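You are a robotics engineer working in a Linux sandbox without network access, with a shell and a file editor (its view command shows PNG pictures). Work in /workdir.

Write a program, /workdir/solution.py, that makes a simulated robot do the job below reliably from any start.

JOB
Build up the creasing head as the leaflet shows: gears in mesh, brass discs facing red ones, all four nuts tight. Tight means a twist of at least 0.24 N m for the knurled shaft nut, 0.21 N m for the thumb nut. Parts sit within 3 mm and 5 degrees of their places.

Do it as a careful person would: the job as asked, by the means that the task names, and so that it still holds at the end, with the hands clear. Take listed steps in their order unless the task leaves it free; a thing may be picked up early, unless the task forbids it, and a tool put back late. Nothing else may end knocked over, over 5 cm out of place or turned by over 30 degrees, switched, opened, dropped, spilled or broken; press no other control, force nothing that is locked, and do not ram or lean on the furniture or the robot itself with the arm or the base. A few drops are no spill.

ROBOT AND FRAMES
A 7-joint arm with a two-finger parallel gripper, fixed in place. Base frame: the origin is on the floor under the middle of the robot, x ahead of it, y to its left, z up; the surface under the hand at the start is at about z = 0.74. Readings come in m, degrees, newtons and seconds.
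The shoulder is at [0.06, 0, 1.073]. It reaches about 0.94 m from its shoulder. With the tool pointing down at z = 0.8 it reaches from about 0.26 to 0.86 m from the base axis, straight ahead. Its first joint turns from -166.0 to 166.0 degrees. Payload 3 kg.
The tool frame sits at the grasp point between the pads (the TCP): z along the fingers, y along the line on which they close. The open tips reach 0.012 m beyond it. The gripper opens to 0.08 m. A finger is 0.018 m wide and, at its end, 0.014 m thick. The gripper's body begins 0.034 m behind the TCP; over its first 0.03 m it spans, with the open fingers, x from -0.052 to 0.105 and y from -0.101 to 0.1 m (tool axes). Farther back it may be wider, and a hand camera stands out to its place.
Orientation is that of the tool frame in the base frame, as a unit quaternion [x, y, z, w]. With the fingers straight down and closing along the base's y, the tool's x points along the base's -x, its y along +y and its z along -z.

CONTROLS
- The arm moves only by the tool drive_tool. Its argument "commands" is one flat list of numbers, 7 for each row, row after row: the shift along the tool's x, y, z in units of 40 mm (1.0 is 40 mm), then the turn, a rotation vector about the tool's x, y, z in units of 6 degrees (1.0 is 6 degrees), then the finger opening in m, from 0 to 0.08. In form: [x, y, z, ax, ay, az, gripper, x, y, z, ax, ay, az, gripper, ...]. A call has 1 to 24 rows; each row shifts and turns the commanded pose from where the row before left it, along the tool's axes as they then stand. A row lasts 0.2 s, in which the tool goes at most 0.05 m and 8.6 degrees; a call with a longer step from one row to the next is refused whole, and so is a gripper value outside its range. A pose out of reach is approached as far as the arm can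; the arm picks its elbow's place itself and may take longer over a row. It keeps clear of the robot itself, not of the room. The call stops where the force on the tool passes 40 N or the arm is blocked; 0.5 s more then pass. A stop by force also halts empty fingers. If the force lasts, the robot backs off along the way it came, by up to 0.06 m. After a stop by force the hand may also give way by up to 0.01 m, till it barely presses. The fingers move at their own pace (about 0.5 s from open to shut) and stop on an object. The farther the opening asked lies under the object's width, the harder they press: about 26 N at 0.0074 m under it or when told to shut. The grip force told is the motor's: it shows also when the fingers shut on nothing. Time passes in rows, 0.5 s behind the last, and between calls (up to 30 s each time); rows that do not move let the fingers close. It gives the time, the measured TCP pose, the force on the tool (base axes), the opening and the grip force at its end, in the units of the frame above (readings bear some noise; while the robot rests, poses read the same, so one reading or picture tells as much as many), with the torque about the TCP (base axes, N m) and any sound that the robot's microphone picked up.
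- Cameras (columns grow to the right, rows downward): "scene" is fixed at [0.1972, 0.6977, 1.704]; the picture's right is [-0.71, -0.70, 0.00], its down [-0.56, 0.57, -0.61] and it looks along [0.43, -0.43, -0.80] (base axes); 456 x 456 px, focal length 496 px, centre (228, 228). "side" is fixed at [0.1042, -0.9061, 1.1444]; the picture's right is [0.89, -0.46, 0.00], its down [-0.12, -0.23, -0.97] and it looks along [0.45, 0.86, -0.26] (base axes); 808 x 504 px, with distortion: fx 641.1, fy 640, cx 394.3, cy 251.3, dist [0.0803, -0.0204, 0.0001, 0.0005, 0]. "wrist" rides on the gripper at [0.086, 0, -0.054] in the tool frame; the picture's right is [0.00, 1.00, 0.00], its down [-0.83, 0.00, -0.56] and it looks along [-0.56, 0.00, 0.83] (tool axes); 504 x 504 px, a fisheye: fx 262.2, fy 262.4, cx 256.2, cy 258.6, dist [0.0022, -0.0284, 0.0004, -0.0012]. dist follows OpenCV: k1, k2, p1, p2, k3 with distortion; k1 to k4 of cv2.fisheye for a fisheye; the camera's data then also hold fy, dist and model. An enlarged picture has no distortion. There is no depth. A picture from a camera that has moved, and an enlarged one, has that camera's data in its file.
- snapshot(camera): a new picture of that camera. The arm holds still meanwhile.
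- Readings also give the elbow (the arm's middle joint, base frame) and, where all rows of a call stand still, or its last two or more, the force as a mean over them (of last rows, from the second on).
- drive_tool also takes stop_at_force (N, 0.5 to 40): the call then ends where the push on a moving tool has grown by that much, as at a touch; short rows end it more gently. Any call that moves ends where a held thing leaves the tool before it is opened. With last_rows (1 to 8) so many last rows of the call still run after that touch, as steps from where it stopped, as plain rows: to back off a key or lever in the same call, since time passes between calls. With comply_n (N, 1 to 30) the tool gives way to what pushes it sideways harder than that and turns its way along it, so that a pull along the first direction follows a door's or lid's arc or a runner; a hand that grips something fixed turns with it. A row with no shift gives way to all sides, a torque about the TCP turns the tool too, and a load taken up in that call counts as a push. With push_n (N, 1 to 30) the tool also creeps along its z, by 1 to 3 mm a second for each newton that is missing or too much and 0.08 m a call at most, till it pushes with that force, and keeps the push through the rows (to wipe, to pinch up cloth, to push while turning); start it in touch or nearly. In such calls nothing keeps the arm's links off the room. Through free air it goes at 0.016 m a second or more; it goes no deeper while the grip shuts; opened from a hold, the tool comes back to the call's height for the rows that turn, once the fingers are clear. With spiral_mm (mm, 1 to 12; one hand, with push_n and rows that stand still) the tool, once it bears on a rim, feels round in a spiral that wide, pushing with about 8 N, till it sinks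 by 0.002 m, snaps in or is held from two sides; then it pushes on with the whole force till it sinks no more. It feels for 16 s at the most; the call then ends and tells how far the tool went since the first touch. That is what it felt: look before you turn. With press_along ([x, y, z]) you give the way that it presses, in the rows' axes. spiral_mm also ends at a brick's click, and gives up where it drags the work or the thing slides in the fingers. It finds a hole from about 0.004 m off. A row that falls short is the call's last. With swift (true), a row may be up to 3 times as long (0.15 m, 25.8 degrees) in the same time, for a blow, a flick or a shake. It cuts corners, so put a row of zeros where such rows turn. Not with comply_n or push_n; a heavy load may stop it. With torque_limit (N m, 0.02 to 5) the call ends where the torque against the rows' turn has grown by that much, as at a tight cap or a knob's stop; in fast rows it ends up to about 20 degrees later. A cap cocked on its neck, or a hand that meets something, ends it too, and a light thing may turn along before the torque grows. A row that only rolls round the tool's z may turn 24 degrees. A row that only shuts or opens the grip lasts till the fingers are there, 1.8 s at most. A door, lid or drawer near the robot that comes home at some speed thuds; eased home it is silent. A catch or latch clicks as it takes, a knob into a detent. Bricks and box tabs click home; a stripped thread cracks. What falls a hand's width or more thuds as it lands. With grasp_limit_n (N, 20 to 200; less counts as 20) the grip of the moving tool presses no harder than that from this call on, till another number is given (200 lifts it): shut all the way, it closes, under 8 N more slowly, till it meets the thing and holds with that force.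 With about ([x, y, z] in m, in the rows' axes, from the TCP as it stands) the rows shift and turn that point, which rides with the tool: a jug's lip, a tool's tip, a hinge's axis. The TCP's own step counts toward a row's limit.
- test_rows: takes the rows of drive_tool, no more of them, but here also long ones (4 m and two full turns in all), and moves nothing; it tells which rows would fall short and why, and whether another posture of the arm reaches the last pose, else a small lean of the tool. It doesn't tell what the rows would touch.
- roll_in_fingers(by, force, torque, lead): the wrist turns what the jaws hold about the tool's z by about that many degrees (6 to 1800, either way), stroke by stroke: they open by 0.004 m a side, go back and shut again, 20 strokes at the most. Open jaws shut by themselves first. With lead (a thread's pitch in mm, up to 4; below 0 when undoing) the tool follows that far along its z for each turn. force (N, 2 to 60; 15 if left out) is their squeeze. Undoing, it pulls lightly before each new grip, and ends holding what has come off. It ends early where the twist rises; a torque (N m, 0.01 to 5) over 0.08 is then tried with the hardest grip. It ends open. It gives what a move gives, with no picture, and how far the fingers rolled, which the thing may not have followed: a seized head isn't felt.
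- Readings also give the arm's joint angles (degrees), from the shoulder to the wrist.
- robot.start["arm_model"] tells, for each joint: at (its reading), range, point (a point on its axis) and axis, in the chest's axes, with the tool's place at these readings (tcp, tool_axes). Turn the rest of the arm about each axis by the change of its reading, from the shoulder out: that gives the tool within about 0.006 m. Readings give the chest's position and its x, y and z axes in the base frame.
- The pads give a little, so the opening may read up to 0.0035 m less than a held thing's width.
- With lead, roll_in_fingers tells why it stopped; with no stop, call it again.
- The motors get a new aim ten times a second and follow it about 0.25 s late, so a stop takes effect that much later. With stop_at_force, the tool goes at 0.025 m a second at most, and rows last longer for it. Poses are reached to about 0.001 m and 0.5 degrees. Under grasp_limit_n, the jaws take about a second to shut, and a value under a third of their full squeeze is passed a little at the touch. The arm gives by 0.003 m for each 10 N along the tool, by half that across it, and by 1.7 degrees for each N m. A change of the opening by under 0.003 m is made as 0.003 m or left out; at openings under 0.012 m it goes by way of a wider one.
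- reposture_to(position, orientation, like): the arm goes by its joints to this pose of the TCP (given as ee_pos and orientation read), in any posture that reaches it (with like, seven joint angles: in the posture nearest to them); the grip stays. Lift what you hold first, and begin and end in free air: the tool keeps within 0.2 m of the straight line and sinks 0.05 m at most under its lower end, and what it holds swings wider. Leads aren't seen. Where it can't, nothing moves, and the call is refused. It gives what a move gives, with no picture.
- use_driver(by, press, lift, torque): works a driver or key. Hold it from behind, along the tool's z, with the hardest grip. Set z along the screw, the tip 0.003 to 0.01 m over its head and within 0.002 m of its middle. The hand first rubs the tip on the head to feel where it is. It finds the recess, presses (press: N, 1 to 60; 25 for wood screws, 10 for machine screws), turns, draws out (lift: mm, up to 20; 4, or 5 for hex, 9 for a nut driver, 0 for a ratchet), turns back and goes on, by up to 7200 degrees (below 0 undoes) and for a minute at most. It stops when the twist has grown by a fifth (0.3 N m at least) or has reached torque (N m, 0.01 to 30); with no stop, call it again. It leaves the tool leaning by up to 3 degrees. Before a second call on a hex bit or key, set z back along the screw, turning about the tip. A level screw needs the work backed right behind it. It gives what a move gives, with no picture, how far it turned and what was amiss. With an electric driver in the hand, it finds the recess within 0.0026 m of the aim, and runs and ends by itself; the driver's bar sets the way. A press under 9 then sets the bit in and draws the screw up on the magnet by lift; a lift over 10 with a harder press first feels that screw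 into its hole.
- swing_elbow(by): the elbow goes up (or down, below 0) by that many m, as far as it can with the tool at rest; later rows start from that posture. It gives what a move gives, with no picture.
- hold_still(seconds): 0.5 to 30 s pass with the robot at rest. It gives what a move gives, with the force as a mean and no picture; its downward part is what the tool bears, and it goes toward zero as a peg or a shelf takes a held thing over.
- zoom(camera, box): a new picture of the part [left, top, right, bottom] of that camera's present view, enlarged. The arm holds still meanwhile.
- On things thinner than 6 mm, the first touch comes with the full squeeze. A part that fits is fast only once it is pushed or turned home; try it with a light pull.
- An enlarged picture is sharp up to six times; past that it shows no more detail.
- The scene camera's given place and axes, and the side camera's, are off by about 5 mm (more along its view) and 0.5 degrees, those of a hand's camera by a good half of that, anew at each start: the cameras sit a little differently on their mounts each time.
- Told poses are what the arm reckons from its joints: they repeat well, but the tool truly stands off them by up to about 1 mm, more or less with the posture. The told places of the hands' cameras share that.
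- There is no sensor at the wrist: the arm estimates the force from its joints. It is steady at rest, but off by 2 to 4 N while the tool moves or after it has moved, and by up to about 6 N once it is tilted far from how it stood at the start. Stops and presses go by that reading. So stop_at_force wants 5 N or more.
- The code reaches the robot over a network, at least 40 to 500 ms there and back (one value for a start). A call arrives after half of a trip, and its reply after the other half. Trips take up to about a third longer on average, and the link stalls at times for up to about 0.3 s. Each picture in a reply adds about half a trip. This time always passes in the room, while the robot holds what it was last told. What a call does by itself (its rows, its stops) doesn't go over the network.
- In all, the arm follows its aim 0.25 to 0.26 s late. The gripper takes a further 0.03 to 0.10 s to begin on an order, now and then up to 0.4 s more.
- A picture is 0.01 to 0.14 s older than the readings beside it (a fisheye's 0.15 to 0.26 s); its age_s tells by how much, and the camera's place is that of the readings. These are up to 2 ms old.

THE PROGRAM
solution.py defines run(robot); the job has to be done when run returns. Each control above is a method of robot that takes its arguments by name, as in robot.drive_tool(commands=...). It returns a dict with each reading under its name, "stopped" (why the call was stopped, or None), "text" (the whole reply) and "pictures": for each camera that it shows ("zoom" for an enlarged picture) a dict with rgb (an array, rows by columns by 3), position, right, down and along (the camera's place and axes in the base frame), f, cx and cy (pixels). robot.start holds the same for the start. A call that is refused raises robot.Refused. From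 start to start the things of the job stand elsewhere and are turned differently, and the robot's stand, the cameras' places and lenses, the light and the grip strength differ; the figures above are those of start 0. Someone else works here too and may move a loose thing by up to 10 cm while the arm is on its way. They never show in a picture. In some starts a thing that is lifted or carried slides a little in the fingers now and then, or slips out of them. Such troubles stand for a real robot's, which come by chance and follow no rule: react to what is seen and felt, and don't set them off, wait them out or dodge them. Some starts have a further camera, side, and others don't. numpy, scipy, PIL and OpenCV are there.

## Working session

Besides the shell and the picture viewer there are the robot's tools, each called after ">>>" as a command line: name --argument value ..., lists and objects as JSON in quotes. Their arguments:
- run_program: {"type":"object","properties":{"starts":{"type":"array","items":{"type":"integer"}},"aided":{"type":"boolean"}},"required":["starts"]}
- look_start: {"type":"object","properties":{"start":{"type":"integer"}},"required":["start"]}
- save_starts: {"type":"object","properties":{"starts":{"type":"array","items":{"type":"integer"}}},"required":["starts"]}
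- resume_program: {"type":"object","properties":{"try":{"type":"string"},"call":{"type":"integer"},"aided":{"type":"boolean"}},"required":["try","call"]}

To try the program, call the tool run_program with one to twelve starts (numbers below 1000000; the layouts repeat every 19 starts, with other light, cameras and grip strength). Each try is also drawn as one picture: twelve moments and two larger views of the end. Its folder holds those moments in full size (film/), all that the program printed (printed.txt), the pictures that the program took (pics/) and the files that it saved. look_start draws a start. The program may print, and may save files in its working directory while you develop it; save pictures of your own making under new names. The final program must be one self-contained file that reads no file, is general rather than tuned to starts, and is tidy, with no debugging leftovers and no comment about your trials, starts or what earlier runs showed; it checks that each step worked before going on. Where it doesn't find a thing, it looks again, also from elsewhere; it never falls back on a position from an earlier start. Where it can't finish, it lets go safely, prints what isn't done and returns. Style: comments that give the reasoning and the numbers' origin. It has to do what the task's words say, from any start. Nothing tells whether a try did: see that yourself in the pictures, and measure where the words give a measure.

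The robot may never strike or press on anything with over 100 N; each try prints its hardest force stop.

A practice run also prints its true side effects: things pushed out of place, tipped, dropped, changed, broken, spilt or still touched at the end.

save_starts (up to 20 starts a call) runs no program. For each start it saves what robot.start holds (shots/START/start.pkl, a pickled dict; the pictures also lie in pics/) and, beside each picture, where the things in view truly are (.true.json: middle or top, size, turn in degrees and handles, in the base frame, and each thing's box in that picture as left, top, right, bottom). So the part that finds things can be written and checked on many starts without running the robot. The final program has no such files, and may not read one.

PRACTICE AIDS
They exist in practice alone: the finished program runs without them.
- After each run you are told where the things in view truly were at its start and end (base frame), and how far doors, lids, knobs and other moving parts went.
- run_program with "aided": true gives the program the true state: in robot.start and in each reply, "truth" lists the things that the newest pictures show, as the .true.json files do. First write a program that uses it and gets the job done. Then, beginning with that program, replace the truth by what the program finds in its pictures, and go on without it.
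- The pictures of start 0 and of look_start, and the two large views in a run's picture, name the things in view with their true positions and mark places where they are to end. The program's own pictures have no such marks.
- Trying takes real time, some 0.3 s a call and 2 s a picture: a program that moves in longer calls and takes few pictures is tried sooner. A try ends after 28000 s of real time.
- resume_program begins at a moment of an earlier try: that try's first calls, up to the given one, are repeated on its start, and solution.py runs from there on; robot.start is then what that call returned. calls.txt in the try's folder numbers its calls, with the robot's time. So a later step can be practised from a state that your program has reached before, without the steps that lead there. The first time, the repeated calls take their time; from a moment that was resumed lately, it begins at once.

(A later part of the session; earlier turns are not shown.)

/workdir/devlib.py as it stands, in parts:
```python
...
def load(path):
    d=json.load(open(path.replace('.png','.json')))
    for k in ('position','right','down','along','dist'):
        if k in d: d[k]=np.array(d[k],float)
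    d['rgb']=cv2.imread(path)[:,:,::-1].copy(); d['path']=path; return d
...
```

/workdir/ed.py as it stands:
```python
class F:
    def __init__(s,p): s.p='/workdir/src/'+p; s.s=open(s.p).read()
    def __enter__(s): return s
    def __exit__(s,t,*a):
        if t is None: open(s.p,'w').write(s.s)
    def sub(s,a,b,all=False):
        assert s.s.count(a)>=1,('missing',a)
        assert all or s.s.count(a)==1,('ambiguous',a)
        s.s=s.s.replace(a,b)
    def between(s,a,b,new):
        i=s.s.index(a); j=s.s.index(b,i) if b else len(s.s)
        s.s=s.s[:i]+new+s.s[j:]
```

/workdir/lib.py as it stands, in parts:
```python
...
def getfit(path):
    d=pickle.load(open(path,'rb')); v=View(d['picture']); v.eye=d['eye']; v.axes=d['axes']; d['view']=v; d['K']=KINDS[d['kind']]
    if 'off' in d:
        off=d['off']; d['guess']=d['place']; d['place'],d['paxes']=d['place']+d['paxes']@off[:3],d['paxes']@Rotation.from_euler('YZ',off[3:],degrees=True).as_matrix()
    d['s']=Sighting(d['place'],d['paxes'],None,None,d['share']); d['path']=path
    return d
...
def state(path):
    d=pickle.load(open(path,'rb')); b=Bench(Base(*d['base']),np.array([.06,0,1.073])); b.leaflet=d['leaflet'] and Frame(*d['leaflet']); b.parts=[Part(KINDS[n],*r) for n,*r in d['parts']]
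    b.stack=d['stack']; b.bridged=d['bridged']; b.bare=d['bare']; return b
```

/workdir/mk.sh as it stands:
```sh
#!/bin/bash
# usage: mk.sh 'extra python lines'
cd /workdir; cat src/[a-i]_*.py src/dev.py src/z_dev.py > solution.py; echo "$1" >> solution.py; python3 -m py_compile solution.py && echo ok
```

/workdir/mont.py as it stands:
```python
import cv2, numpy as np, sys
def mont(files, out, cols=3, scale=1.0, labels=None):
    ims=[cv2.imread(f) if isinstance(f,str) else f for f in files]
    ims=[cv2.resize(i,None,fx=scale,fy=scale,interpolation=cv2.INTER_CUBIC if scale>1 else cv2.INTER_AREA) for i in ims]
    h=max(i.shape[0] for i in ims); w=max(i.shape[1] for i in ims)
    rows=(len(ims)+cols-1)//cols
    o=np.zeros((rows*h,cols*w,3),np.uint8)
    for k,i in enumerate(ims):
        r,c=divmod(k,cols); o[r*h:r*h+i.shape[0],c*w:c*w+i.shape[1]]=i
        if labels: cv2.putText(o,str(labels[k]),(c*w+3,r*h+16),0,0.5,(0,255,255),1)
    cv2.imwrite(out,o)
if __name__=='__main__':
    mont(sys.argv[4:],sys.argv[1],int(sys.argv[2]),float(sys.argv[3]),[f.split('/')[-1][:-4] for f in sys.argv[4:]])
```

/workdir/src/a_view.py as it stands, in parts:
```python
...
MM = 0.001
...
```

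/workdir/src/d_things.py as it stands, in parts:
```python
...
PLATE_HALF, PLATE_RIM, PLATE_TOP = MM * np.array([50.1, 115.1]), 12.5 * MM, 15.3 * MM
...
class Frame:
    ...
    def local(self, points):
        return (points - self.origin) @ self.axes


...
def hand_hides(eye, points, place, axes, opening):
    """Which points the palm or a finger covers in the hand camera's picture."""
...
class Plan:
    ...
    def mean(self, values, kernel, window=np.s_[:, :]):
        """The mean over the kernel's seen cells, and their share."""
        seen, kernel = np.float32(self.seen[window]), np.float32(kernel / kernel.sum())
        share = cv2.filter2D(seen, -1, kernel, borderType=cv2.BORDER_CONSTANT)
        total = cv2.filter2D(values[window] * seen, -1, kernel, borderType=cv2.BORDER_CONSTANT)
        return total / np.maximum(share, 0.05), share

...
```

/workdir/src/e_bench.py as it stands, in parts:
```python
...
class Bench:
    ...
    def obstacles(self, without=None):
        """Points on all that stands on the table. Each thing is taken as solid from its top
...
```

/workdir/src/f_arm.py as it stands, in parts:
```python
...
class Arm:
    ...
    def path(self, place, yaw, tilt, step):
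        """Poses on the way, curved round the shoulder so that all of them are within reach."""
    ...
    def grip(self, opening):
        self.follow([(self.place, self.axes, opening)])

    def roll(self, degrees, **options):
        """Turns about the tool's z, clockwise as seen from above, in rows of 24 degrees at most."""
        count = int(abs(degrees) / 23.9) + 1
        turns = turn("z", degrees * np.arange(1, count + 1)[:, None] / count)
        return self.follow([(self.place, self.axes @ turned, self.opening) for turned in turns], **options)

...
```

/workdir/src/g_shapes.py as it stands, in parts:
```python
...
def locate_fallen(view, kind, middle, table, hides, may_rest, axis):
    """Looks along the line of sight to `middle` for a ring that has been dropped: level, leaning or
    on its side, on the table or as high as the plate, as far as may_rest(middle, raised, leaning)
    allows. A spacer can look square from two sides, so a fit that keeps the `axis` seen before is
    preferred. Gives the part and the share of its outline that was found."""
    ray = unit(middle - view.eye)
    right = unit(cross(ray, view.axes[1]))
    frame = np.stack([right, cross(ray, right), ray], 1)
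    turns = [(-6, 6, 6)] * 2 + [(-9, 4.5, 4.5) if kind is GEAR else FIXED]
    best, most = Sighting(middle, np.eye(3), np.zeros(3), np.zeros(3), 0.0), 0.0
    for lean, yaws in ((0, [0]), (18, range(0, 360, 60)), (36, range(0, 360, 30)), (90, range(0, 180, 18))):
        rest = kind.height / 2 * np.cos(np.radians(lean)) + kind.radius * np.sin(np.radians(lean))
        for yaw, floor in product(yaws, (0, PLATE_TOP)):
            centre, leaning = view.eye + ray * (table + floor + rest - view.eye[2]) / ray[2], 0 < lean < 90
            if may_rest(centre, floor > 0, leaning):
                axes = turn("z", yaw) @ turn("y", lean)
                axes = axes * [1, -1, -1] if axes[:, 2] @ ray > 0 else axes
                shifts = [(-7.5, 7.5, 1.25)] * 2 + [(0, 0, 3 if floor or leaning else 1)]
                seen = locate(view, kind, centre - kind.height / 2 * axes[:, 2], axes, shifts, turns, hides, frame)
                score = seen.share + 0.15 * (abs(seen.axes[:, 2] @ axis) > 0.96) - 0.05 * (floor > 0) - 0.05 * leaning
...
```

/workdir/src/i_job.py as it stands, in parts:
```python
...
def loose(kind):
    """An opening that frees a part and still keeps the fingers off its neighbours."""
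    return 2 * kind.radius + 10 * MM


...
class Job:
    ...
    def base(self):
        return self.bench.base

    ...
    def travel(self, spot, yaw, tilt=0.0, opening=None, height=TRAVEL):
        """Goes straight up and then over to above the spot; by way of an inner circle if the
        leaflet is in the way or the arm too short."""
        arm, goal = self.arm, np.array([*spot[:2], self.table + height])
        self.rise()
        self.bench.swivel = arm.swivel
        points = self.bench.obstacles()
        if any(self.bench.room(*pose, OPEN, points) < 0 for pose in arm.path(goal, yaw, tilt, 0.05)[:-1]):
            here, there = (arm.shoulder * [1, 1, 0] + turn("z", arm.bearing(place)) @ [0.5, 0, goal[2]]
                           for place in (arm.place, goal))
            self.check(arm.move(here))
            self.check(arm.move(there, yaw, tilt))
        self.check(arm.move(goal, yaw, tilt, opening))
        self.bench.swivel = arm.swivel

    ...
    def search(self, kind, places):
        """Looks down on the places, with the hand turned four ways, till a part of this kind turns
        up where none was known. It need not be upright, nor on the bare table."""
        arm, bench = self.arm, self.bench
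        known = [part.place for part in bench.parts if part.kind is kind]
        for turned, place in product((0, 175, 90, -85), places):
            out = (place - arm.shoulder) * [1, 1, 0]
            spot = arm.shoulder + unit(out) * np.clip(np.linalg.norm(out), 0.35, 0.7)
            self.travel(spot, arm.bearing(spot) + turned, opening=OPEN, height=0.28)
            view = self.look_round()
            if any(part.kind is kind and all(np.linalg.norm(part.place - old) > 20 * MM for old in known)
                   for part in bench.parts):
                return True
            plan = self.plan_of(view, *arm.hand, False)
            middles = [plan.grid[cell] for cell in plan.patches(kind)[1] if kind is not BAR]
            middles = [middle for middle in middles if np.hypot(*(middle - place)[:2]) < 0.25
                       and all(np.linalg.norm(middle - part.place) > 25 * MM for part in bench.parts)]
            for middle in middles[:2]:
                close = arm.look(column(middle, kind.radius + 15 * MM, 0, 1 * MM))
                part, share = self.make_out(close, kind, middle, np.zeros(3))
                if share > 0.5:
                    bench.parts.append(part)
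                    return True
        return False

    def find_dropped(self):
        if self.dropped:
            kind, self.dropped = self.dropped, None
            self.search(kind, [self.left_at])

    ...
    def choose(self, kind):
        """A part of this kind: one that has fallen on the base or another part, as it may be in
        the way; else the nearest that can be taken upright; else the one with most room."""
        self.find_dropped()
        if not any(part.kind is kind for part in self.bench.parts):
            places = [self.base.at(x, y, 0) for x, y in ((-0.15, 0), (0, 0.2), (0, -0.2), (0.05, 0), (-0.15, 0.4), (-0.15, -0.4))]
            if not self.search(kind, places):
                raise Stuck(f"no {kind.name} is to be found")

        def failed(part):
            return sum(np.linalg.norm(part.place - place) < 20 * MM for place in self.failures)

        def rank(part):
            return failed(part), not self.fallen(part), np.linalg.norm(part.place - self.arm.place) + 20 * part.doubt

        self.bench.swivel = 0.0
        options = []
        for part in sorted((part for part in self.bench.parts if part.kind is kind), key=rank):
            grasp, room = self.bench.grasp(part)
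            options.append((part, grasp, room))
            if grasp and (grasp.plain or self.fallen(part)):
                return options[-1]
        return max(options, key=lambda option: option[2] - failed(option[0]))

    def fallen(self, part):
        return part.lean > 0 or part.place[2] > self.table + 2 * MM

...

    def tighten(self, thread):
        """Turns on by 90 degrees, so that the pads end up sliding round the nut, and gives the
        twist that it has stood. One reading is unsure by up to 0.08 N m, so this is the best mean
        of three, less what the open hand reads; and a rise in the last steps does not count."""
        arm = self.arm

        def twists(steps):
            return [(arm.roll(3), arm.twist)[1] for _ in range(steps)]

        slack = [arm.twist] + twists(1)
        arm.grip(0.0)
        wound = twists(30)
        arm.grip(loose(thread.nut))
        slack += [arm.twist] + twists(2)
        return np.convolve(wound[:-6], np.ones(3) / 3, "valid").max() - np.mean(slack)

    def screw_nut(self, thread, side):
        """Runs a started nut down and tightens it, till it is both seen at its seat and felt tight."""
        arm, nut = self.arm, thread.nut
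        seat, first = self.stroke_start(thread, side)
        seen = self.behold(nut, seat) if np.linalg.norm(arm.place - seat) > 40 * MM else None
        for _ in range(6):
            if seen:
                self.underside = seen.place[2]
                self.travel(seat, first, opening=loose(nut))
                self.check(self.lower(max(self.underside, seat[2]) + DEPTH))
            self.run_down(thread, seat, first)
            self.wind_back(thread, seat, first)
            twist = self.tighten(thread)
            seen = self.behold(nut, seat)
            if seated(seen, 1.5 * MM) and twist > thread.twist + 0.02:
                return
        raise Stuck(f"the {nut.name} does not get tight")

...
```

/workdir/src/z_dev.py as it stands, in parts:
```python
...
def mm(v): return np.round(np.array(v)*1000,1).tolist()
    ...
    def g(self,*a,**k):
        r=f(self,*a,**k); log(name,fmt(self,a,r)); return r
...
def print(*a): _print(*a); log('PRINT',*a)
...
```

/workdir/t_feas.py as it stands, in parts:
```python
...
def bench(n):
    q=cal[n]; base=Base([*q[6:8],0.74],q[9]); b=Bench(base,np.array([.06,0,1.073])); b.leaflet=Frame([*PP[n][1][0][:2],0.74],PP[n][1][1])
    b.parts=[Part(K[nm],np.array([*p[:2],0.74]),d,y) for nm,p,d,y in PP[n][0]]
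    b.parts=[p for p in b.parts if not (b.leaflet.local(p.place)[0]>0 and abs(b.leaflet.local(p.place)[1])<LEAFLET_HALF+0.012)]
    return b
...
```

View /workdir/v/a.png

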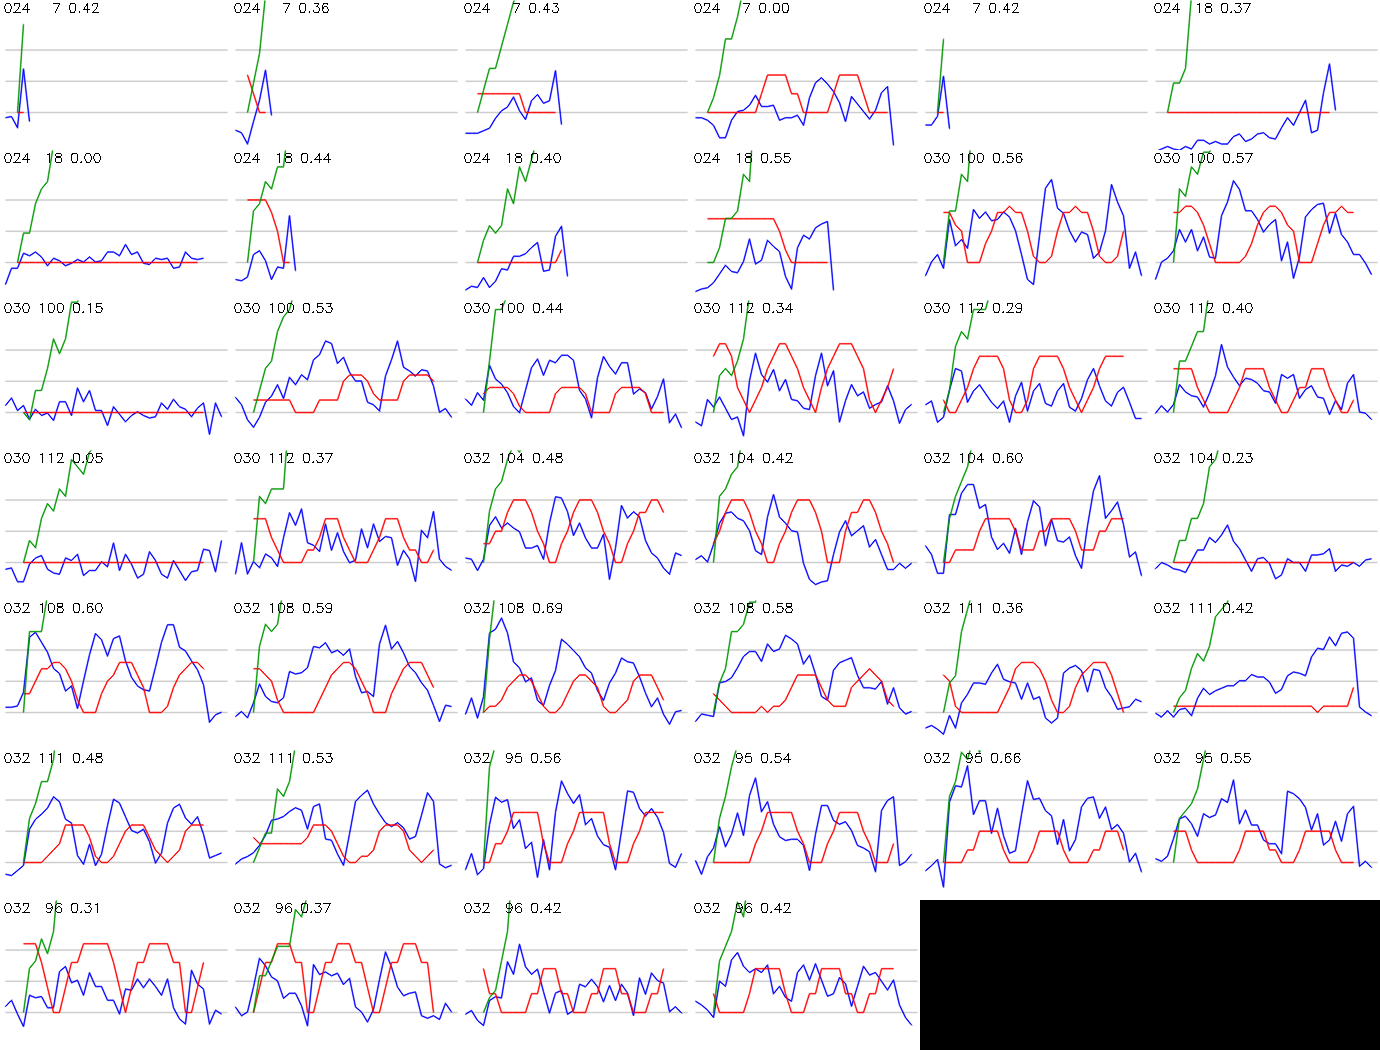

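```bash
cd /workdir && cat > /tmp/e.py <<'EOF'
from ed import F
with F('i_job.py') as f:
    a=f.s.index('    def tighten(self, thread):'); b=f.s.index('    def screw_nut(')
    f.s=f.s[:a]+'''    def tighten(self, thread):
        """Turns on by 90 degrees, and gives the twist that the nut has stood. One reading is unsure
        by about 0.1 N m, so this is the best mean of three, less what the open hand reads. Even that
        only counts if the nut has come to a stand: the pads then ride over its knurl, which opens
        them by 0.4 mm or more, while round a nut that turns along they stay within 0.1 mm."""
        arm = self.arm

        def feel(steps):
            readings = []
            for _ in range(steps):
                arm.roll(3)
                readings.append((arm.twist, arm.width))
            return np.array(readings).T

        slack = [arm.twist, *feel(1)[0]]
        arm.grip(0.0)
        twists, widths = feel(30)
        arm.grip(loose(thread.nut))
        slack += [arm.twist, *feel(2)[0]]
        stands = np.max(widths - np.minimum.accumulate(widths)) > 0.35 * MM
        return np.convolve(twists, np.ones(3) / 3, "valid").max() - np.mean(slack) if stands else 0.0

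'''+f.s[b:]
    f.sub('''        known = [part.place for part in bench.parts if part.kind is kind]
        for turned''','''        known = [part.place for part in bench.parts if part.kind is kind]
        likeliest, most = None, 0.35
        for turned''')
    f.sub('''                if share > 0.5:
                    bench.parts.append(part)
                    return True
        return False
''','''                if share > 0.5:
                    bench.parts.append(part)
                    return True
                if share > most and not self.failed(part):
                    likeliest, most = part, share
        # A poor fit still tells the place well enough to move the part into the open.
        bench.parts += [likeliest] if likeliest else []
        return bool(likeliest)
''')
    f.sub('''        def failed(part):
            return sum(np.linalg.norm(part.place - place) < 20 * MM for place in self.failures)

''','')
    f.sub('return failed(part), not','return self.failed(part), not')
    f.sub('option[2] - failed(option[0]))','option[2] - self.failed(option[0]))')
    f.sub('''    def fallen(self, part):''','''    def failed(self, part):
        return sum(np.linalg.norm(part.place - place) < 20 * MM for place in self.failures)

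    def fallen(self, part):''')
with F('g_shapes.py') as f:
    f.sub('''    for lean, yaws in ((0, [0]), (18, range(0, 360, 60)), (36, range(0, 360, 30)), (90, range(0, 180, 18))):
''','''    # The axes tried lie some 18 degrees apart, and each fit covers 9 to either side.
    for lean, count in ((0, 1), (18, 6), (36, 12), (54, 16), (72, 19), (90, 10)):
        yaws = np.arange(count) * (360 if lean < 90 else 180) / count
''')
EOF
python3 - <<'EOF'
import sys; sys.path.insert(0,'/workdir'); exec(open('/tmp/e.py').read())
EOF
cat > t_fal.py <<'EOF'
from lib import *
import time
for pre in sys.argv[1:]:
  for p in sorted(glob.glob(f'runs/{pre}*/fits/*zfallen.pkl')):
    d=getfit(p); v=d['view']; S=sorted(glob.glob(os.path.dirname(p)+'/../state*.pkl'),key=lambda s:pickle.load(open(s,'rb'))['call']); c=int(os.path.basename(p)[:4])
    st=state(([s for s in S if pickle.load(open(s,'rb'))['call']<=c] or S)[-1]); kind=d['K']
    hides=lambda q: st.hides(v.eye,q,False)|hand_hides(v.eye,q,*d['tool'])
    st.parts=[q for q in st.parts if q.kind is not kind]; points=st.obstacles()
    def may_rest(centre, raised, leaning):
        if np.all(np.abs(st.base.local(centre))[:2] < PLATE_HALF - 4 * MM): return raised
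        return not (raised or leaning) or np.hypot(*(points - centre).T[:2]).min() < kind.radius + 8 * MM
    t=time.time(); pt,sh=locate_fallen(v,kind,d['middle'],d['table'],hides,may_rest,np.zeros(3))
    print(p[5:-12].replace('/fits/',':'),kind.name.split()[-2],f"{d['share']:.2f} -> {sh:.2f} {(st.base.local(pt.place)*1000).round(0)} l{pt.lean:.0f} y{pt.yaw:.0f} {time.time()-t:.0f}s",flush=True)
EOF
python3 t_fal.py 032 028 029
```

```text
032_start101:0203 yellow 0.41 -> 0.41 [-135.  346.    0.] l90 y88 1s
032_start101:0206 yellow 0.44 -> 0.94 [-134.  345.    4.] l62 y-7 4s
032_start101:0209 yellow 0.40 -> 0.40 [-133.  346.    0.] l90 y89 1s
032_start101:0212 yellow 0.49 -> 0.67 [-134.  346.    3.] l63 y-7 5s
032_start101:0217 yellow 0.41 -> 0.41 [-130.  345.    0.] l90 y-166 6s
032_start101:0224 yellow 0.42 -> 0.80 [-134.  346.    4.] l63 y-7 4s
032_start101:0232 yellow 0.42 -> 0.88 [-134.  346.    4.] l62 y-7 6s
032_start101:0239 yellow 0.39 -> 0.92 [-134.  346.    4.] l62 y-7 8s
032_start101:0246 yellow 0.36 -> 0.66 [-132.  342.    9.] l64 y-6 4s
032_start101:0253 yellow 0.43 -> 0.93 [-134.  345.    4.] l62 y-7 5s
032_start101:0260 yellow 0.46 -> 0.61 [-131.  344.   15.] l65 y-8 5s
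032_start101:0267 yellow 0.42 -> 0.73 [-134.  346.    4.] l63 y-7 4s
028_start1:0073 yellow 0.82 -> 0.82 [-147. -197.    0.] l90 y-97 7s
028_start1:0077 yellow 0.70 -> 0.71 [-146. -197.    0.] l90 y-97 7s
028_start1:0123 green 0.77 -> 0.77 [-139.  222.    0.] l90 y45 1s
028_start1:0127 green 0.60 -> 0.62 [-139.  221.    0.] l90 y-133 1s
028_start1:0140 green 0.80 -> 0.80 [-233.  217.    0.] l90 y45 1s
028_start1:0144 green 0.64 -> 0.64 [-234.  216.    0.] l90 y-136 1s
028_start1:0200 blue 0.86 -> 0.86 [-144. -173.    0.] l90 y136 7s
028_start1:0204 blue 0.78 -> 0.77 [-144. -174.    0.] l90 y135 7s
028_start1:0247 thumb 0.76 -> 0.76 [-144. -351.    0.] l90 y-99 1s
028_start1:0251 thumb 0.64 -> 0.64 [-143. -351.    0.] l90 y-99 1s
028_start10:0043 yellow 0.81 -> 0.81 [-150.  255.    0.] l90 y89 1s
028_start10:0047 yellow 0.79 -> 0.79 [-150.  255.    0.] l90 y88 1s
028_start10:0094 green 0.76 -> 0.76 [-204. -241.    0.] l90 y-104 1s
028_start10:0100 green 0.55 -> 0.52 [-203. -241.    0.] l90 y80 1s
028_start10:0143 blue 0.50 -> 0.53 [-205. -234.    0.] l90 y60 1s
028_start10:0146 blue 0.57 -> 0.57 [-205. -234.    0.] l90 y-120 1s
028_start10:0151 blue 0.64 -> 0.64 [-205. -233.    0.] l90 y61 1s
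028_start10:0193 thumb 0.75 -> 0.75 [-141. -337.    0.] l90 y78 1s
028_start10:0196 thumb 0.69 -> 0.69 [-141. -337.    0.] l90 y-102 1s
028_start7:0043 yellow 0.77 -> 0.75 [-137.  217.    0.] l90 y-140 1s
028_start7:0047 yellow 0.82 -> 0.83 [-136.  217.    0.] l90 y-141 1s
028_start7:0100 green 0.75 -> 0.77 [-281. -247.    0.] l90 y-120 1s
028_start7:0105 green 0.78 -> 0.78 [-281. -248.    0.] l90 y-121 1s
028_start7:0150 blue 0.79 -> 0.78 [-159. -328.    0.] l90 y-179 1s
028_start7:0154 blue 0.51 -> 0.50 [-160. -329.    0.] l90 y180 1s
028_start7:0196 thumb 0.72 -> 0.71 [-206.  354.    0.] l90 y-90 1s
028_start7:0199 thumb 0.53 -> 0.48 [-206.  352.    0.] l90 y-90 1s
028_start7:0236 yellow 0.63 -> 0.63 [-240.    2.    0.] l90 y-180 1s
028_start7:0240 yellow 0.55 -> 0.57 [-241.    1.    0.] l90 y-174 8s
028_start7:0245 yellow 0.76 -> 0.73 [-239.    1.    0.] l90 y-2 7s
028_start7:0249 yellow 0.53 -> 0.73 [-241.   -1.    0.] l90 y-177 8s
028_start7:0263 yellow 0.65 -> 0.64 [-160.    5.    0.] l90 y-173 1s
028_start7:0267 yellow 0.56 -> 0.76 [-161.    5.    0.] l90 y-173 1s
028_start7:0272 yellow 0.31 -> 0.38 [-136.  -10.    0.] l90 y134 1s
028_start7:0278 yellow 0.70 -> 0.74 [-160.    5.    0.] l90 y-172 1s
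028_start7:0282 yellow 0.67 -> 0.78 [-161.    5.    0.] l90 y6 1s
028_start7:0287 yellow 0.55 -> 0.54 [-158.    4.    0.] l90 y6 1s
028_start7:0292 yellow 0.44 -> 0.66 [-160.    5.    0.] l90 y7 1s
028_start7:0298 yellow 0.69 -> 0.69 [-160.    5.    0.] l90 y-173 1s
028_start7:0302 yellow 0.82 -> 0.77 [-161.    5.    0.] l90 y7 1s
028_start7:0317 yellow 0.44 -> 0.47 [-242.  116.    4.] l90 y-0 1s
029_start11:0037 blue 0.94 -> 0.93 [-29.  59.  16.] l0 y117 3s
029_start11:0040 blue 0.71 -> 0.71 [-29.  60.  16.] l0 y85 3s
029_start11:0109 yellow 0.84 -> 0.79 [42. 60. 17.] l0 y-154 7s
029_start11:0112 yellow 0.80 -> 0.80 [42. 59. 16.] l0 y-158 8s
029_start11:0170 shaft 0.63 -> 0.66 [-20. -58.  17.] l0 y-119 3s
029_start11:0173 shaft 0.80 -> 0.79 [-20. -58.  17.] l0 y-78 3s
029_start11:0183 shaft 0.87 -> 0.87 [-34. -58.  17.] l0 y-8 3s
029_start11:0223 drive 0.74 -> 0.74 [-76.  17.   5.] l18 y178 14s
029_start11:0227 drive 0.72 -> 0.72 [-76.  17.   6.] l18 y179 14s
029_start3:0037 blue 0.88 -> 0.87 [-47.  79.  16.] l0 y167 3s
029_start3:0041 blue 0.69 -> 0.71 [-46.  79.  17.] l0 y-139 6s
029_start3:0049 blue 0.41 -> 0.46 [-56.  81.   8.] l46 y-47 6s
029_start3:0101 red 0.85 -> 0.83 [-21. -56.  15.] l0 y-41 4s
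029_start3:0104 red 0.72 -> 0.72 [-20. -56.  16.] l0 y80 4s
029_start3:0141 yellow 0.84 -> 0.84 [-27.  54.  16.] l0 y-92 3s
029_start3:0145 yellow 0.66 -> 0.66 [-26.  52.  16.] l0 y108 3s
029_start3:0185 shaft 0.66 -> 0.64 [-19. -58.  15.] l0 y159 3s
029_start3:0188 shaft 0.86 -> 0.86 [-20. -58.  17.] l0 y-116 3s
029_start3:0228 drive 0.84 -> 0.84 [-48.  11.  17.] l0 y-105 21s
029_start3:0231 drive 0.41 -> 0.48 [-50.   4.   4.] l47 y52 19s
029_start4:0037 blue 0.93 -> 0.91 [-33.  59.  17.] l0 y38 3s
029_start4:0040 blue 0.84 -> 0.84 [-32.  60.  16.] l0 y18 3s
029_start4:0054 blue 0.53 -> 0.57 [-29.  59.  14.] l0 y-172 3s
029_start4:0105 red 0.74 -> 0.74 [-129.  -59.   12.] l0 y-114 6s
029_start4:0108 red 0.74 -> 0.77 [-129.  -59.   12.] l0 y78 6s
029_start4:0142 red 0.82 -> 0.83 [-154.   64.   11.] l0 y77 6s
029_start4:0146 red 0.75 -> 0.76 [-154.   65.   12.] l0 y90 6s
029_start4:0187 yellow 0.85 -> 0.85 [36. 59. 16.] l0 y-129 3s
029_start4:0191 yellow 0.70 -> 0.70 [35. 59. 17.] l0 y-149 3s
029_start4:0220 shaft 0.39 -> 0.39 [-141.   98.    0.] l90 y6 6s
029_start4:0251 shaft 0.60 -> 0.66 [-20. -57.  16.] l0 y-116 3s
029_start4:0254 shaft 0.86 -> 0.86 [-20. -58.  17.] l0 y-118 3s
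029_start4:0265 shaft 0.55 -> 0.55 [-32. -50.  15.] l0 y-22 3s
029_start4:0269 shaft 0.65 -> 0.62 [-29. -50.  19.] l0 y-91 3s
029_start4:0295 shaft 0.66 -> 0.66 [-107.  -23.    0.] l0 y64 6s
029_start4:0325 drive 0.85 -> 0.86 [-44.  17.  16.] l0 y-155 11s
029_start4:0328 drive 0.78 -> 0.79 [-42.  18.  15.] l0 y157 21s
029_start4:0333 drive 0.77 -> 0.77 [-43.  17.  16.] l0 y-159 20s
```

```bash
cd /workdir && python3 - <<'EOF'
from ed import F
with F('i_job.py') as f:
    f.sub('''        points = self.bench.obstacles()

        def may_rest(centre, raised, leaning):''','''        points, reach = self.bench.obstacles(), np.hypot(kind.radius, kind.height / 2) + 8 * MM

        def may_rest(centre, raised, leaning):''')
    f.sub('.min() < kind.radius + 8 * MM\n\n        return locate_fallen','.min() < reach\n\n        return locate_fallen')
import pickle
for p in ('runs/032_start101/state9.pkl','runs/032_start104/state24.pkl'): print(pickle.load(open(p,'rb'))['call'])
EOF
./mk.sh 'RESUME="/workdir/runs/032_start101/state9.pkl"; LAST=11'
```

```text
173
819
ok
```

>>> resume_program --try "032_start101" --call 173

```text
start 101: the program ran to its end; ended at 567 s after 96 calls; force stops 0; side effects: none; picture: runs/033_start101/film.png
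truly, at the start (base frame, m): drive gear middle [0.503, -0.004, 0.746], turned 13.0 degrees; short blue spacer middle [0.474, -0.124, 0.746], turned -159.0 degrees; brass creasing disc middle [0.673, 0.223, 0.747], turned 17.0 degrees; long yellow spacer middle [0.459, -0.334, 0.754], turned -140.0 degrees; brass creasing disc middle [0.641, 0.494, 0.747], turned 45.0 degrees; medium green spacer middle [0.857, -0.103, 0.75], turned 138.0 degrees; brass creasing disc middle [0.618, 0.35, 0.747], turned 84.0 degrees; drive gear middle [0.559, 0.184, 0.746], turned -102.0 degrees; short blue spacer middle [0.797, -0.1, 0.746], turned 118.0 degrees; red grooved disc middle [0.801, -0.028, 0.747], turned 91.0 degrees; long yellow spacer middle [0.815, 0.426, 0.754], turned -178.0 degrees; red grooved disc middle [0.705, -0.27, 0.747], turned 88.0 degrees; medium green spacer middle [0.777, 0.144, 0.75], turned -136.0 degrees; red grooved disc middle [0.594, -0.409, 0.747], turned -153.0 degrees; bridge bar middle [0.604, 0.024, 0.746], turned -81.0 degrees; knurled shaft nut middle [0.647, -0.175, 0.747], turned -38.0 degrees
truly, at the end (base frame, m): drive gear middle [0.71, -0.025, 0.766], turned -12.0 degrees; short blue spacer middle [0.71, -0.025, 0.778], turned -162.0 degrees; brass creasing disc middle [0.71, 0.025, 0.791], turned 28.0 degrees; long yellow spacer middle [0.71, -0.025, 0.812], turned -122.0 degrees; brass creasing disc middle [0.641, 0.494, 0.747], turned 45.0 degrees; medium green spacer middle [0.857, -0.103, 0.75], turned 138.0 degrees; brass creasing disc middle [0.618, 0.35, 0.747], turned 84.0 degrees; drive gear middle [0.71, 0.025, 0.766], turned -90.0 degrees; short blue spacer middle [0.71, 0.025, 0.778], turned 149.0 degrees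; red grooved disc middle [0.801, -0.028, 0.747], turned 91.0 degrees; long yellow spacer middle [0.71, 0.025, 0.812], turned 27.0 degrees; red grooved disc middle [0.71, -0.025, 0.791], turned 82.0 degrees; medium green spacer middle [0.777, 0.144, 0.75], turned -136.0 degrees; red grooved disc middle [0.71, -0.025, 0.833], turned -155.0 degrees; bridge bar middle [0.604, 0.024, 0.746], turned -81.0 degrees; knurled shaft nut middle [0.647, -0.175, 0.747], turned -38.0 degrees
Trying again: the long yellow spacer slipped out of the fingers.
Trying again: the long yellow spacer slipped out of the fingers.
done 11 sim 567s real 278s
```

```bash
cd /workdir && cut -c1-170 runs/033_start101/log.txt | sed -n 8,50p; ./mk.sh 'RESUME="/workdir/runs/032_start104/state24.pkl"'
```

```text
[189 374s] choose long yellow spacer at [-175.0, 350.0] doubt 8.0 yaw 90 tilt 0 op 44 lift 0 aside 0 swing 0 room 5.0
[193 382s]    hover long yellow spacer share 0.74 [-0.3, -3.3, -0.1] [-0.0, -0.0]
[196 389s] take width 0.0269 grip 40.3 z 0.7528 F [-0.1  0.4 -0.1] swivel -0
[196 389s] get_at long yellow spacer yaw 90 tilt 0 op 44 lift 0 aside 0 swing 0 room 5.0
[197 391s] PRINT Trying again: the long yellow spacer slipped out of the fingers.
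[202 396s]   FALLEN long yellow spacer share 0.56 [-135.5, 372.0, 10.8] yaw 37 lean 67 7s
[202 396s] search long yellow spacer 1 True
[202 396s] choose long yellow spacer at [-135.5, 372.0] doubt 1.5 yaw -53 tilt 0 op 44 lift 0 aside 0 swing 0 room 5.0
[205 410s]    hover long yellow spacer share 0.32 [4.2, -0.2, 0.0] [0.0, -0.0]
[205 410s]   FALLEN long yellow spacer share 0.54 [-129.3, 374.1, 0.0] yaw 38 lean 90 4s
[209 421s]    hover long yellow spacer share 0.35 [-1.4, 1.5, -0.0] [0.0, -0.0]
[209 421s]   FALLEN long yellow spacer share 0.77 [-130.4, 374.8, 0.0] yaw -54 lean 90 4s
[213 441s]    hover long yellow spacer share 0.27 [-2.8, -1.1, 0.0] [0.0, -0.0]
[213 441s]   FALLEN long yellow spacer share 0.67 [-131.9, 375.5, 0.0] yaw 126 lean 90 8s
[216 456s] take width 0.0269 grip 39.9 z 0.7564 F [-0.6  1.4 -1.1] swivel 14
[216 456s] get_at long yellow spacer yaw -53 tilt 0 op 44 lift 0 aside 0 swing 0 room 5.0
[217 458s] PRINT Trying again: the long yellow spacer slipped out of the fingers.
[222 464s]   FALLEN long yellow spacer share 0.92 [-76.2, 350.7, 13.7] yaw 174 lean 90 9s
[222 464s] search long yellow spacer 1 True
[222 464s] choose long yellow spacer at [-76.2, 350.7] doubt 1.5 yaw 174 tilt -26 op 44 lift 0 aside 0 swing 68 room 3.5
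[225 481s]    hover long yellow spacer share 0.28 [7.0, -0.7, 0.1] [0.0, 0.0]
[225 481s]   FALLEN long yellow spacer share 0.34 [-102.5, 352.7, 0.0] yaw -179 lean 90 1s
[228 489s] take width 0.0265 grip 39.7 z 0.7699 F [-1.1  2.5  0.1] swivel 18
[228 489s] get_at long yellow spacer yaw 174 tilt -26 op 44 lift 0 aside 0 swing 68 room 3.5
[235 504s] set_down [-145.0, 290.0] z 0.7613
[235 504s] choose long yellow spacer at [-145.0, 290.0] doubt 8.0 yaw 90 tilt 0 op 44 lift 0 aside 0 swing 0 room 5.0
[239 511s]    hover long yellow spacer share 0.74 [0.2, -6.4, -0.1] [-0.0, 0.0]
[242 517s] take width 0.0271 grip 40.4 z 0.7533 F [ 0.   0.7 -0.8] swivel 4
[242 517s] get_at long yellow spacer yaw 90 tilt 0 op 44 lift 0 aside 0 swing 0 room 5.0
[245 522s]    inspect long yellow spacer share 0.88 [-0.4, 0.2, 1.0] [0.0, -0.0]
[249 530s] let_go z 0.8852 yaw 90.0
[252 534s]    behold long yellow spacer share 0.58 [-0.1, -0.0, 0.0] [-0.0, 0.0]
[252 534s] == 10 put a red disc on the shaft by the red label
[252 534s] choose red disc at [-120.7, -402.3] doubt 4.2 yaw 90 tilt 0 op 65 lift 0 aside 0 swing 0 room 5.0
[255 540s]    hover red disc share 0.72 [-1.0, -1.4, -0.1] [0.0, -0.0]
[258 548s] take width 0.0476 grip 39.3 z 0.7533 F [ 0.7 -0.3 -0.4] swivel -6
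[258 548s] get_at red disc yaw 90 tilt 0 op 65 lift 0 aside 0 swing 0 room 5.0
[261 552s]    inspect red disc share 0.84 [0.4, 0.2, 0.3] [0.1, -0.0]
[265 560s] let_go z 0.8857 yaw 90.0
[268 565s]    behold red disc share 0.72 [0.3, -0.4, -0.8] [0.0, 0.0]
ok
```

>>> resume_program --try "032_start104" --call 819

```text
start 104: the program ran to its end; ended at 1669 s after 86 calls; force stops 0; side effects: none; picture: runs/034_start104/film.png
truly, at the start (base frame, m): drive gear middle [0.39, 0.315, 0.746], turned 41.0 degrees; short blue spacer middle [0.549, -0.097, 0.746], turned 70.0 degrees; brass creasing disc middle [0.773, 0.472, 0.747], turned 150.0 degrees; long yellow spacer middle [0.591, 0.018, 0.754], turned 153.0 degrees; brass creasing disc middle [0.662, 0.419, 0.747], turned -57.0 degrees; medium green spacer middle [0.655, -0.09, 0.75], turned 147.0 degrees; brass creasing disc middle [0.57, 0.524, 0.747], turned -175.0 degrees; drive gear middle [0.814, 0.238, 0.746], turned -47.0 degrees; short blue spacer middle [0.861, -0.225, 0.746], turned -74.0 degrees; red grooved disc middle [0.663, -0.342, 0.747], turned -143.0 degrees; long yellow spacer middle [0.519, 0.322, 0.754], turned -109.0 degrees; red grooved disc middle [0.534, -0.21, 0.747], turned 87.0 degrees; medium green spacer middle [0.788, 0.15, 0.75], turned -21.0 degrees; red grooved disc middle [0.759, -0.089, 0.747], turned -116.0 degrees; bridge bar middle [0.509, 0.097, 0.746], turned -172.0 degrees; knurled shaft nut middle [0.854, -0.052, 0.747], turned -114.0 degrees
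truly, at the end (base frame, m): drive gear middle [0.71, 0.075, 0.766], turned 39.0 degrees; short blue spacer middle [0.71, 0.075, 0.778], turned 67.0 degrees; brass creasing disc middle [0.71, 0.125, 0.867], turned 145.0 degrees; long yellow spacer middle [0.71, 0.075, 0.812], turned 153.0 degrees; brass creasing disc middle [0.71, 0.125, 0.791], turned -38.0 degrees; medium green spacer middle [0.71, 0.075, 0.85], turned 139.0 degrees; brass creasing disc middle [0.71, 0.125, 0.833], turned -175.0 degrees; drive gear middle [0.71, 0.125, 0.766], turned -51.0 degrees; short blue spacer middle [0.71, 0.125, 0.778], turned -102.0 degrees; red grooved disc middle [0.71, 0.075, 0.833], turned -150.0 degrees; long yellow spacer middle [0.71, 0.125, 0.812], turned -99.0 degrees; red grooved disc middle [0.71, 0.075, 0.791], turned 84.0 degrees; medium green spacer middle [0.71, 0.125, 0.85], turned -19.0 degrees; red grooved disc middle [0.71, 0.075, 0.867], turned -125.0 degrees; bridge bar middle [0.71, 0.099, 0.905], turned -90.0 degrees; knurled shaft nut middle [0.71, 0.125, 0.881], turned -89.0 degrees
done 25 sim 1669s real 204s
```

```bash
cd /workdir && cut -c1-170 runs/034_start104/log.txt; python3 tw2.py 034; python3 - <<'EOF'
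import pickle,numpy as np
for name,t,w,*_ in pickle.load(open('/workdir/tw.pkl','rb')): print(name,t.round(2).tolist(),(w*1000).round(1).tolist())
EOF
```

```text
[819 1527s] == 24 tighten the thumb nut by the yellow label
[864 1618s] run_down z 0.9260 yaw 161 underside 0.1705
[901 1662s] tighten 0.59 yaw 82
[904 1666s]    behold thumb nut share 0.77 [-0.0, 0.0, -0.1] [-0.0, 0.0]
1
034 104 0.59 [-0.07, -0.08, -0.09, -0.07, 0.03, 0.1, 0.04, 0.23, 0.26, 0.2, 0.08, 0.17, 0.16, 0.14, 0.08, -0.01, 0.15, 0.28, 0.21, 0.38, 0.5, 0.48, 0.51, 0.39, 0.13, 0.06, -0.08, 0.05, 0.21, 0.3, 0.4, 0.36, 0.24, 0.3, -0.06, -0.14, -0.12] [37.5, 37.5, 37.5, 27.2, 27.2, 27.2, 27.2, 27.2, 27.2, 27.2, 27.2, 27.2, 27.0, 27.0, 26.7, 26.5, 26.5, 26.5, 26.5, 26.5, 26.5, 26.7, 27.0, 27.0, 27.0, 27.0, 27.0, 26.7, 26.5, 26.5, 26.5, 26.7, 27.0, 27.0, 38.0, 38.0, 38.0]
```

```bash
cd /workdir && python3 tw2.py 030 032 >/dev/null; python3 - <<'EOF'
import pickle,numpy as np,glob
for name,t,w,j,g,*_ in pickle.load(open('/workdir/tw.pkl','rb')):
    w=w[4:-3]*1000; print(name,f'grip {g[10]:.0f}',sorted(set(w.round(1).tolist())),f'rise {np.max(w-np.minimum.accumulate(w)):.1f} travel {np.abs(np.diff(w)).sum():.1f}')
# quantum per start from all runs
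q={}
for p in glob.glob('/workdir/runs/0[123]*/trace.pkl'):
    W=sorted({round(r['gripper_width']*1000,1) for n,name,kw,r,l in pickle.load(open(p,'rb')) if 'gripper_width' in r})
    d=np.diff(W)
    if len(d)>10: q.setdefault(p.split('start')[1].split('/')[0],[]).append(round(float(d.min()),1))
print({k:min(v) for k,v in q.items()})
EOF
```

```text
030 100 0.56 grip 38 [32.5, 32.6, 32.8, 33.0, 33.1, 33.3, 33.4] rise 0.9 travel 4.9
030 100 0.57 grip 38 [32.5, 32.6, 32.8, 33.0, 33.1, 33.3, 33.4] rise 0.9 travel 3.8
030 100 0.15 grip 38 [27.0] rise 0.0 travel 0.0
030 100 0.53 grip 39 [26.4, 26.6, 26.7, 26.9, 27.0] rise 0.6 travel 1.7
030 100 0.44 grip 38 [26.6, 26.7, 26.9, 27.0] rise 0.4 travel 2.0
030 112 0.34 grip 22 [32.7, 32.9, 33.1, 33.4, 33.6, 33.8] rise 1.1 travel 6.2
030 112 0.29 grip 22 [32.7, 32.9, 33.1, 33.4, 33.6] rise 0.9 travel 4.5
030 112 0.40 grip 22 [26.7, 26.9, 27.1, 27.4] rise 0.7 travel 3.7
030 112 0.05 grip 22 [27.4] rise 0.0 travel 0.0
030 112 0.37 grip 21 [26.7, 26.9, 27.1, 27.4] rise 0.7 travel 3.7
032 104 0.48 grip 32 [32.5, 32.8, 33.0, 33.3, 33.5] rise 1.0 travel 4.9
032 104 0.42 grip 32 [32.5, 32.8, 33.0, 33.3, 33.5] rise 1.0 travel 5.5
032 104 0.60 grip 32 [26.5, 26.7, 27.0, 27.2] rise 0.7 travel 2.7
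032 104 0.23 grip 32 [27.0] rise 0.0 travel 0.0
032 108 0.60 grip 44 [32.5, 32.6, 32.7, 32.8, 32.9, 33.0, 33.1, 33.2, 33.3] rise 0.8 travel 3.8
032 108 0.59 grip 40 [32.5, 32.7, 32.8, 32.9, 33.0, 33.1, 33.2, 33.3] rise 0.8 travel 3.5
032 108 0.69 grip 44 [26.4, 26.5, 26.6, 26.7, 26.8, 26.9, 27.0] rise 0.6 travel 3.3
032 108 0.58 grip 44 [26.5, 26.6, 26.7, 26.9, 27.0, 27.1, 27.2] rise 0.7 travel 2.7
032 111 0.36 grip 40 [32.5, 32.6, 32.7, 32.8, 32.9, 33.0, 33.1, 33.2, 33.3] rise 0.8 travel 3.7
032 111 0.42 grip 40 [32.4, 32.5, 32.8] rise 0.4 travel 0.5
032 111 0.48 grip 40 [26.4, 26.5, 26.6, 26.7, 26.8, 26.9, 27.0] rise 0.6 travel 3.0
032 111 0.53 grip 40 [26.4, 26.5, 26.6, 26.7, 26.8, 26.9, 27.0] rise 0.6 travel 2.3
032  95 0.56 grip 43 [32.4, 32.7, 32.9, 33.2] rise 0.8 travel 4.0
032  95 0.54 grip 43 [32.4, 32.7, 32.9, 33.2] rise 0.8 travel 3.5
032  95 0.66 grip 43 [26.5, 26.7, 27.0] rise 0.5 travel 2.8
032  95 0.55 grip 43 [26.5, 26.7, 27.0] rise 0.5 travel 2.5
032  96 0.31 grip 23 [32.5, 32.9, 33.3, 33.6] rise 1.1 travel 6.3
032  96 0.37 grip 25 [32.5, 32.9, 33.3, 33.6] rise 1.1 travel 6.2
032  96 0.42 grip 25 [26.6, 26.9, 27.3] rise 0.7 travel 3.8
032  96 0.42 grip 25 [26.6, 26.9, 27.3] rise 0.7 travel 3.5
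{'4': 0.2, '7': 0.3, '26': 0.2, '10': 0.2, '1': 0.1, '101': 0.2, '3': 0.2, '108': 0.1, '116': 0.3, '100': 0.1, '111': 0.1, '11': 0.2, '18': 0.2, '0': 0.1, '95': 0.2, '112': 0.2, '96': 0.3, '104': 0.2}
```

```bash
cd /workdir && python3 - <<'EOF'
from ed import F
with F('i_job.py') as f:
    f.sub('''only counts if the nut has come to a stand: the pads then ride over its knurl, which opens
        them by 0.4 mm or more, while round a nut that turns along they stay within 0.1 mm."""''','''only counts if the nut has come to a stand: the pads then ride over its knurl, which opens
        them by 0.5 to 1 mm every 30 degrees. Round a nut that turns along, the opening reads the same."""''')
    f.sub('stands = np.max(widths - np.minimum.accumulate(widths)) > 0.35 * MM','stands = np.maximum(np.diff(widths), 0).sum() > 0.45 * MM')
EOF
./mk.sh ''
```

```text
ok
```

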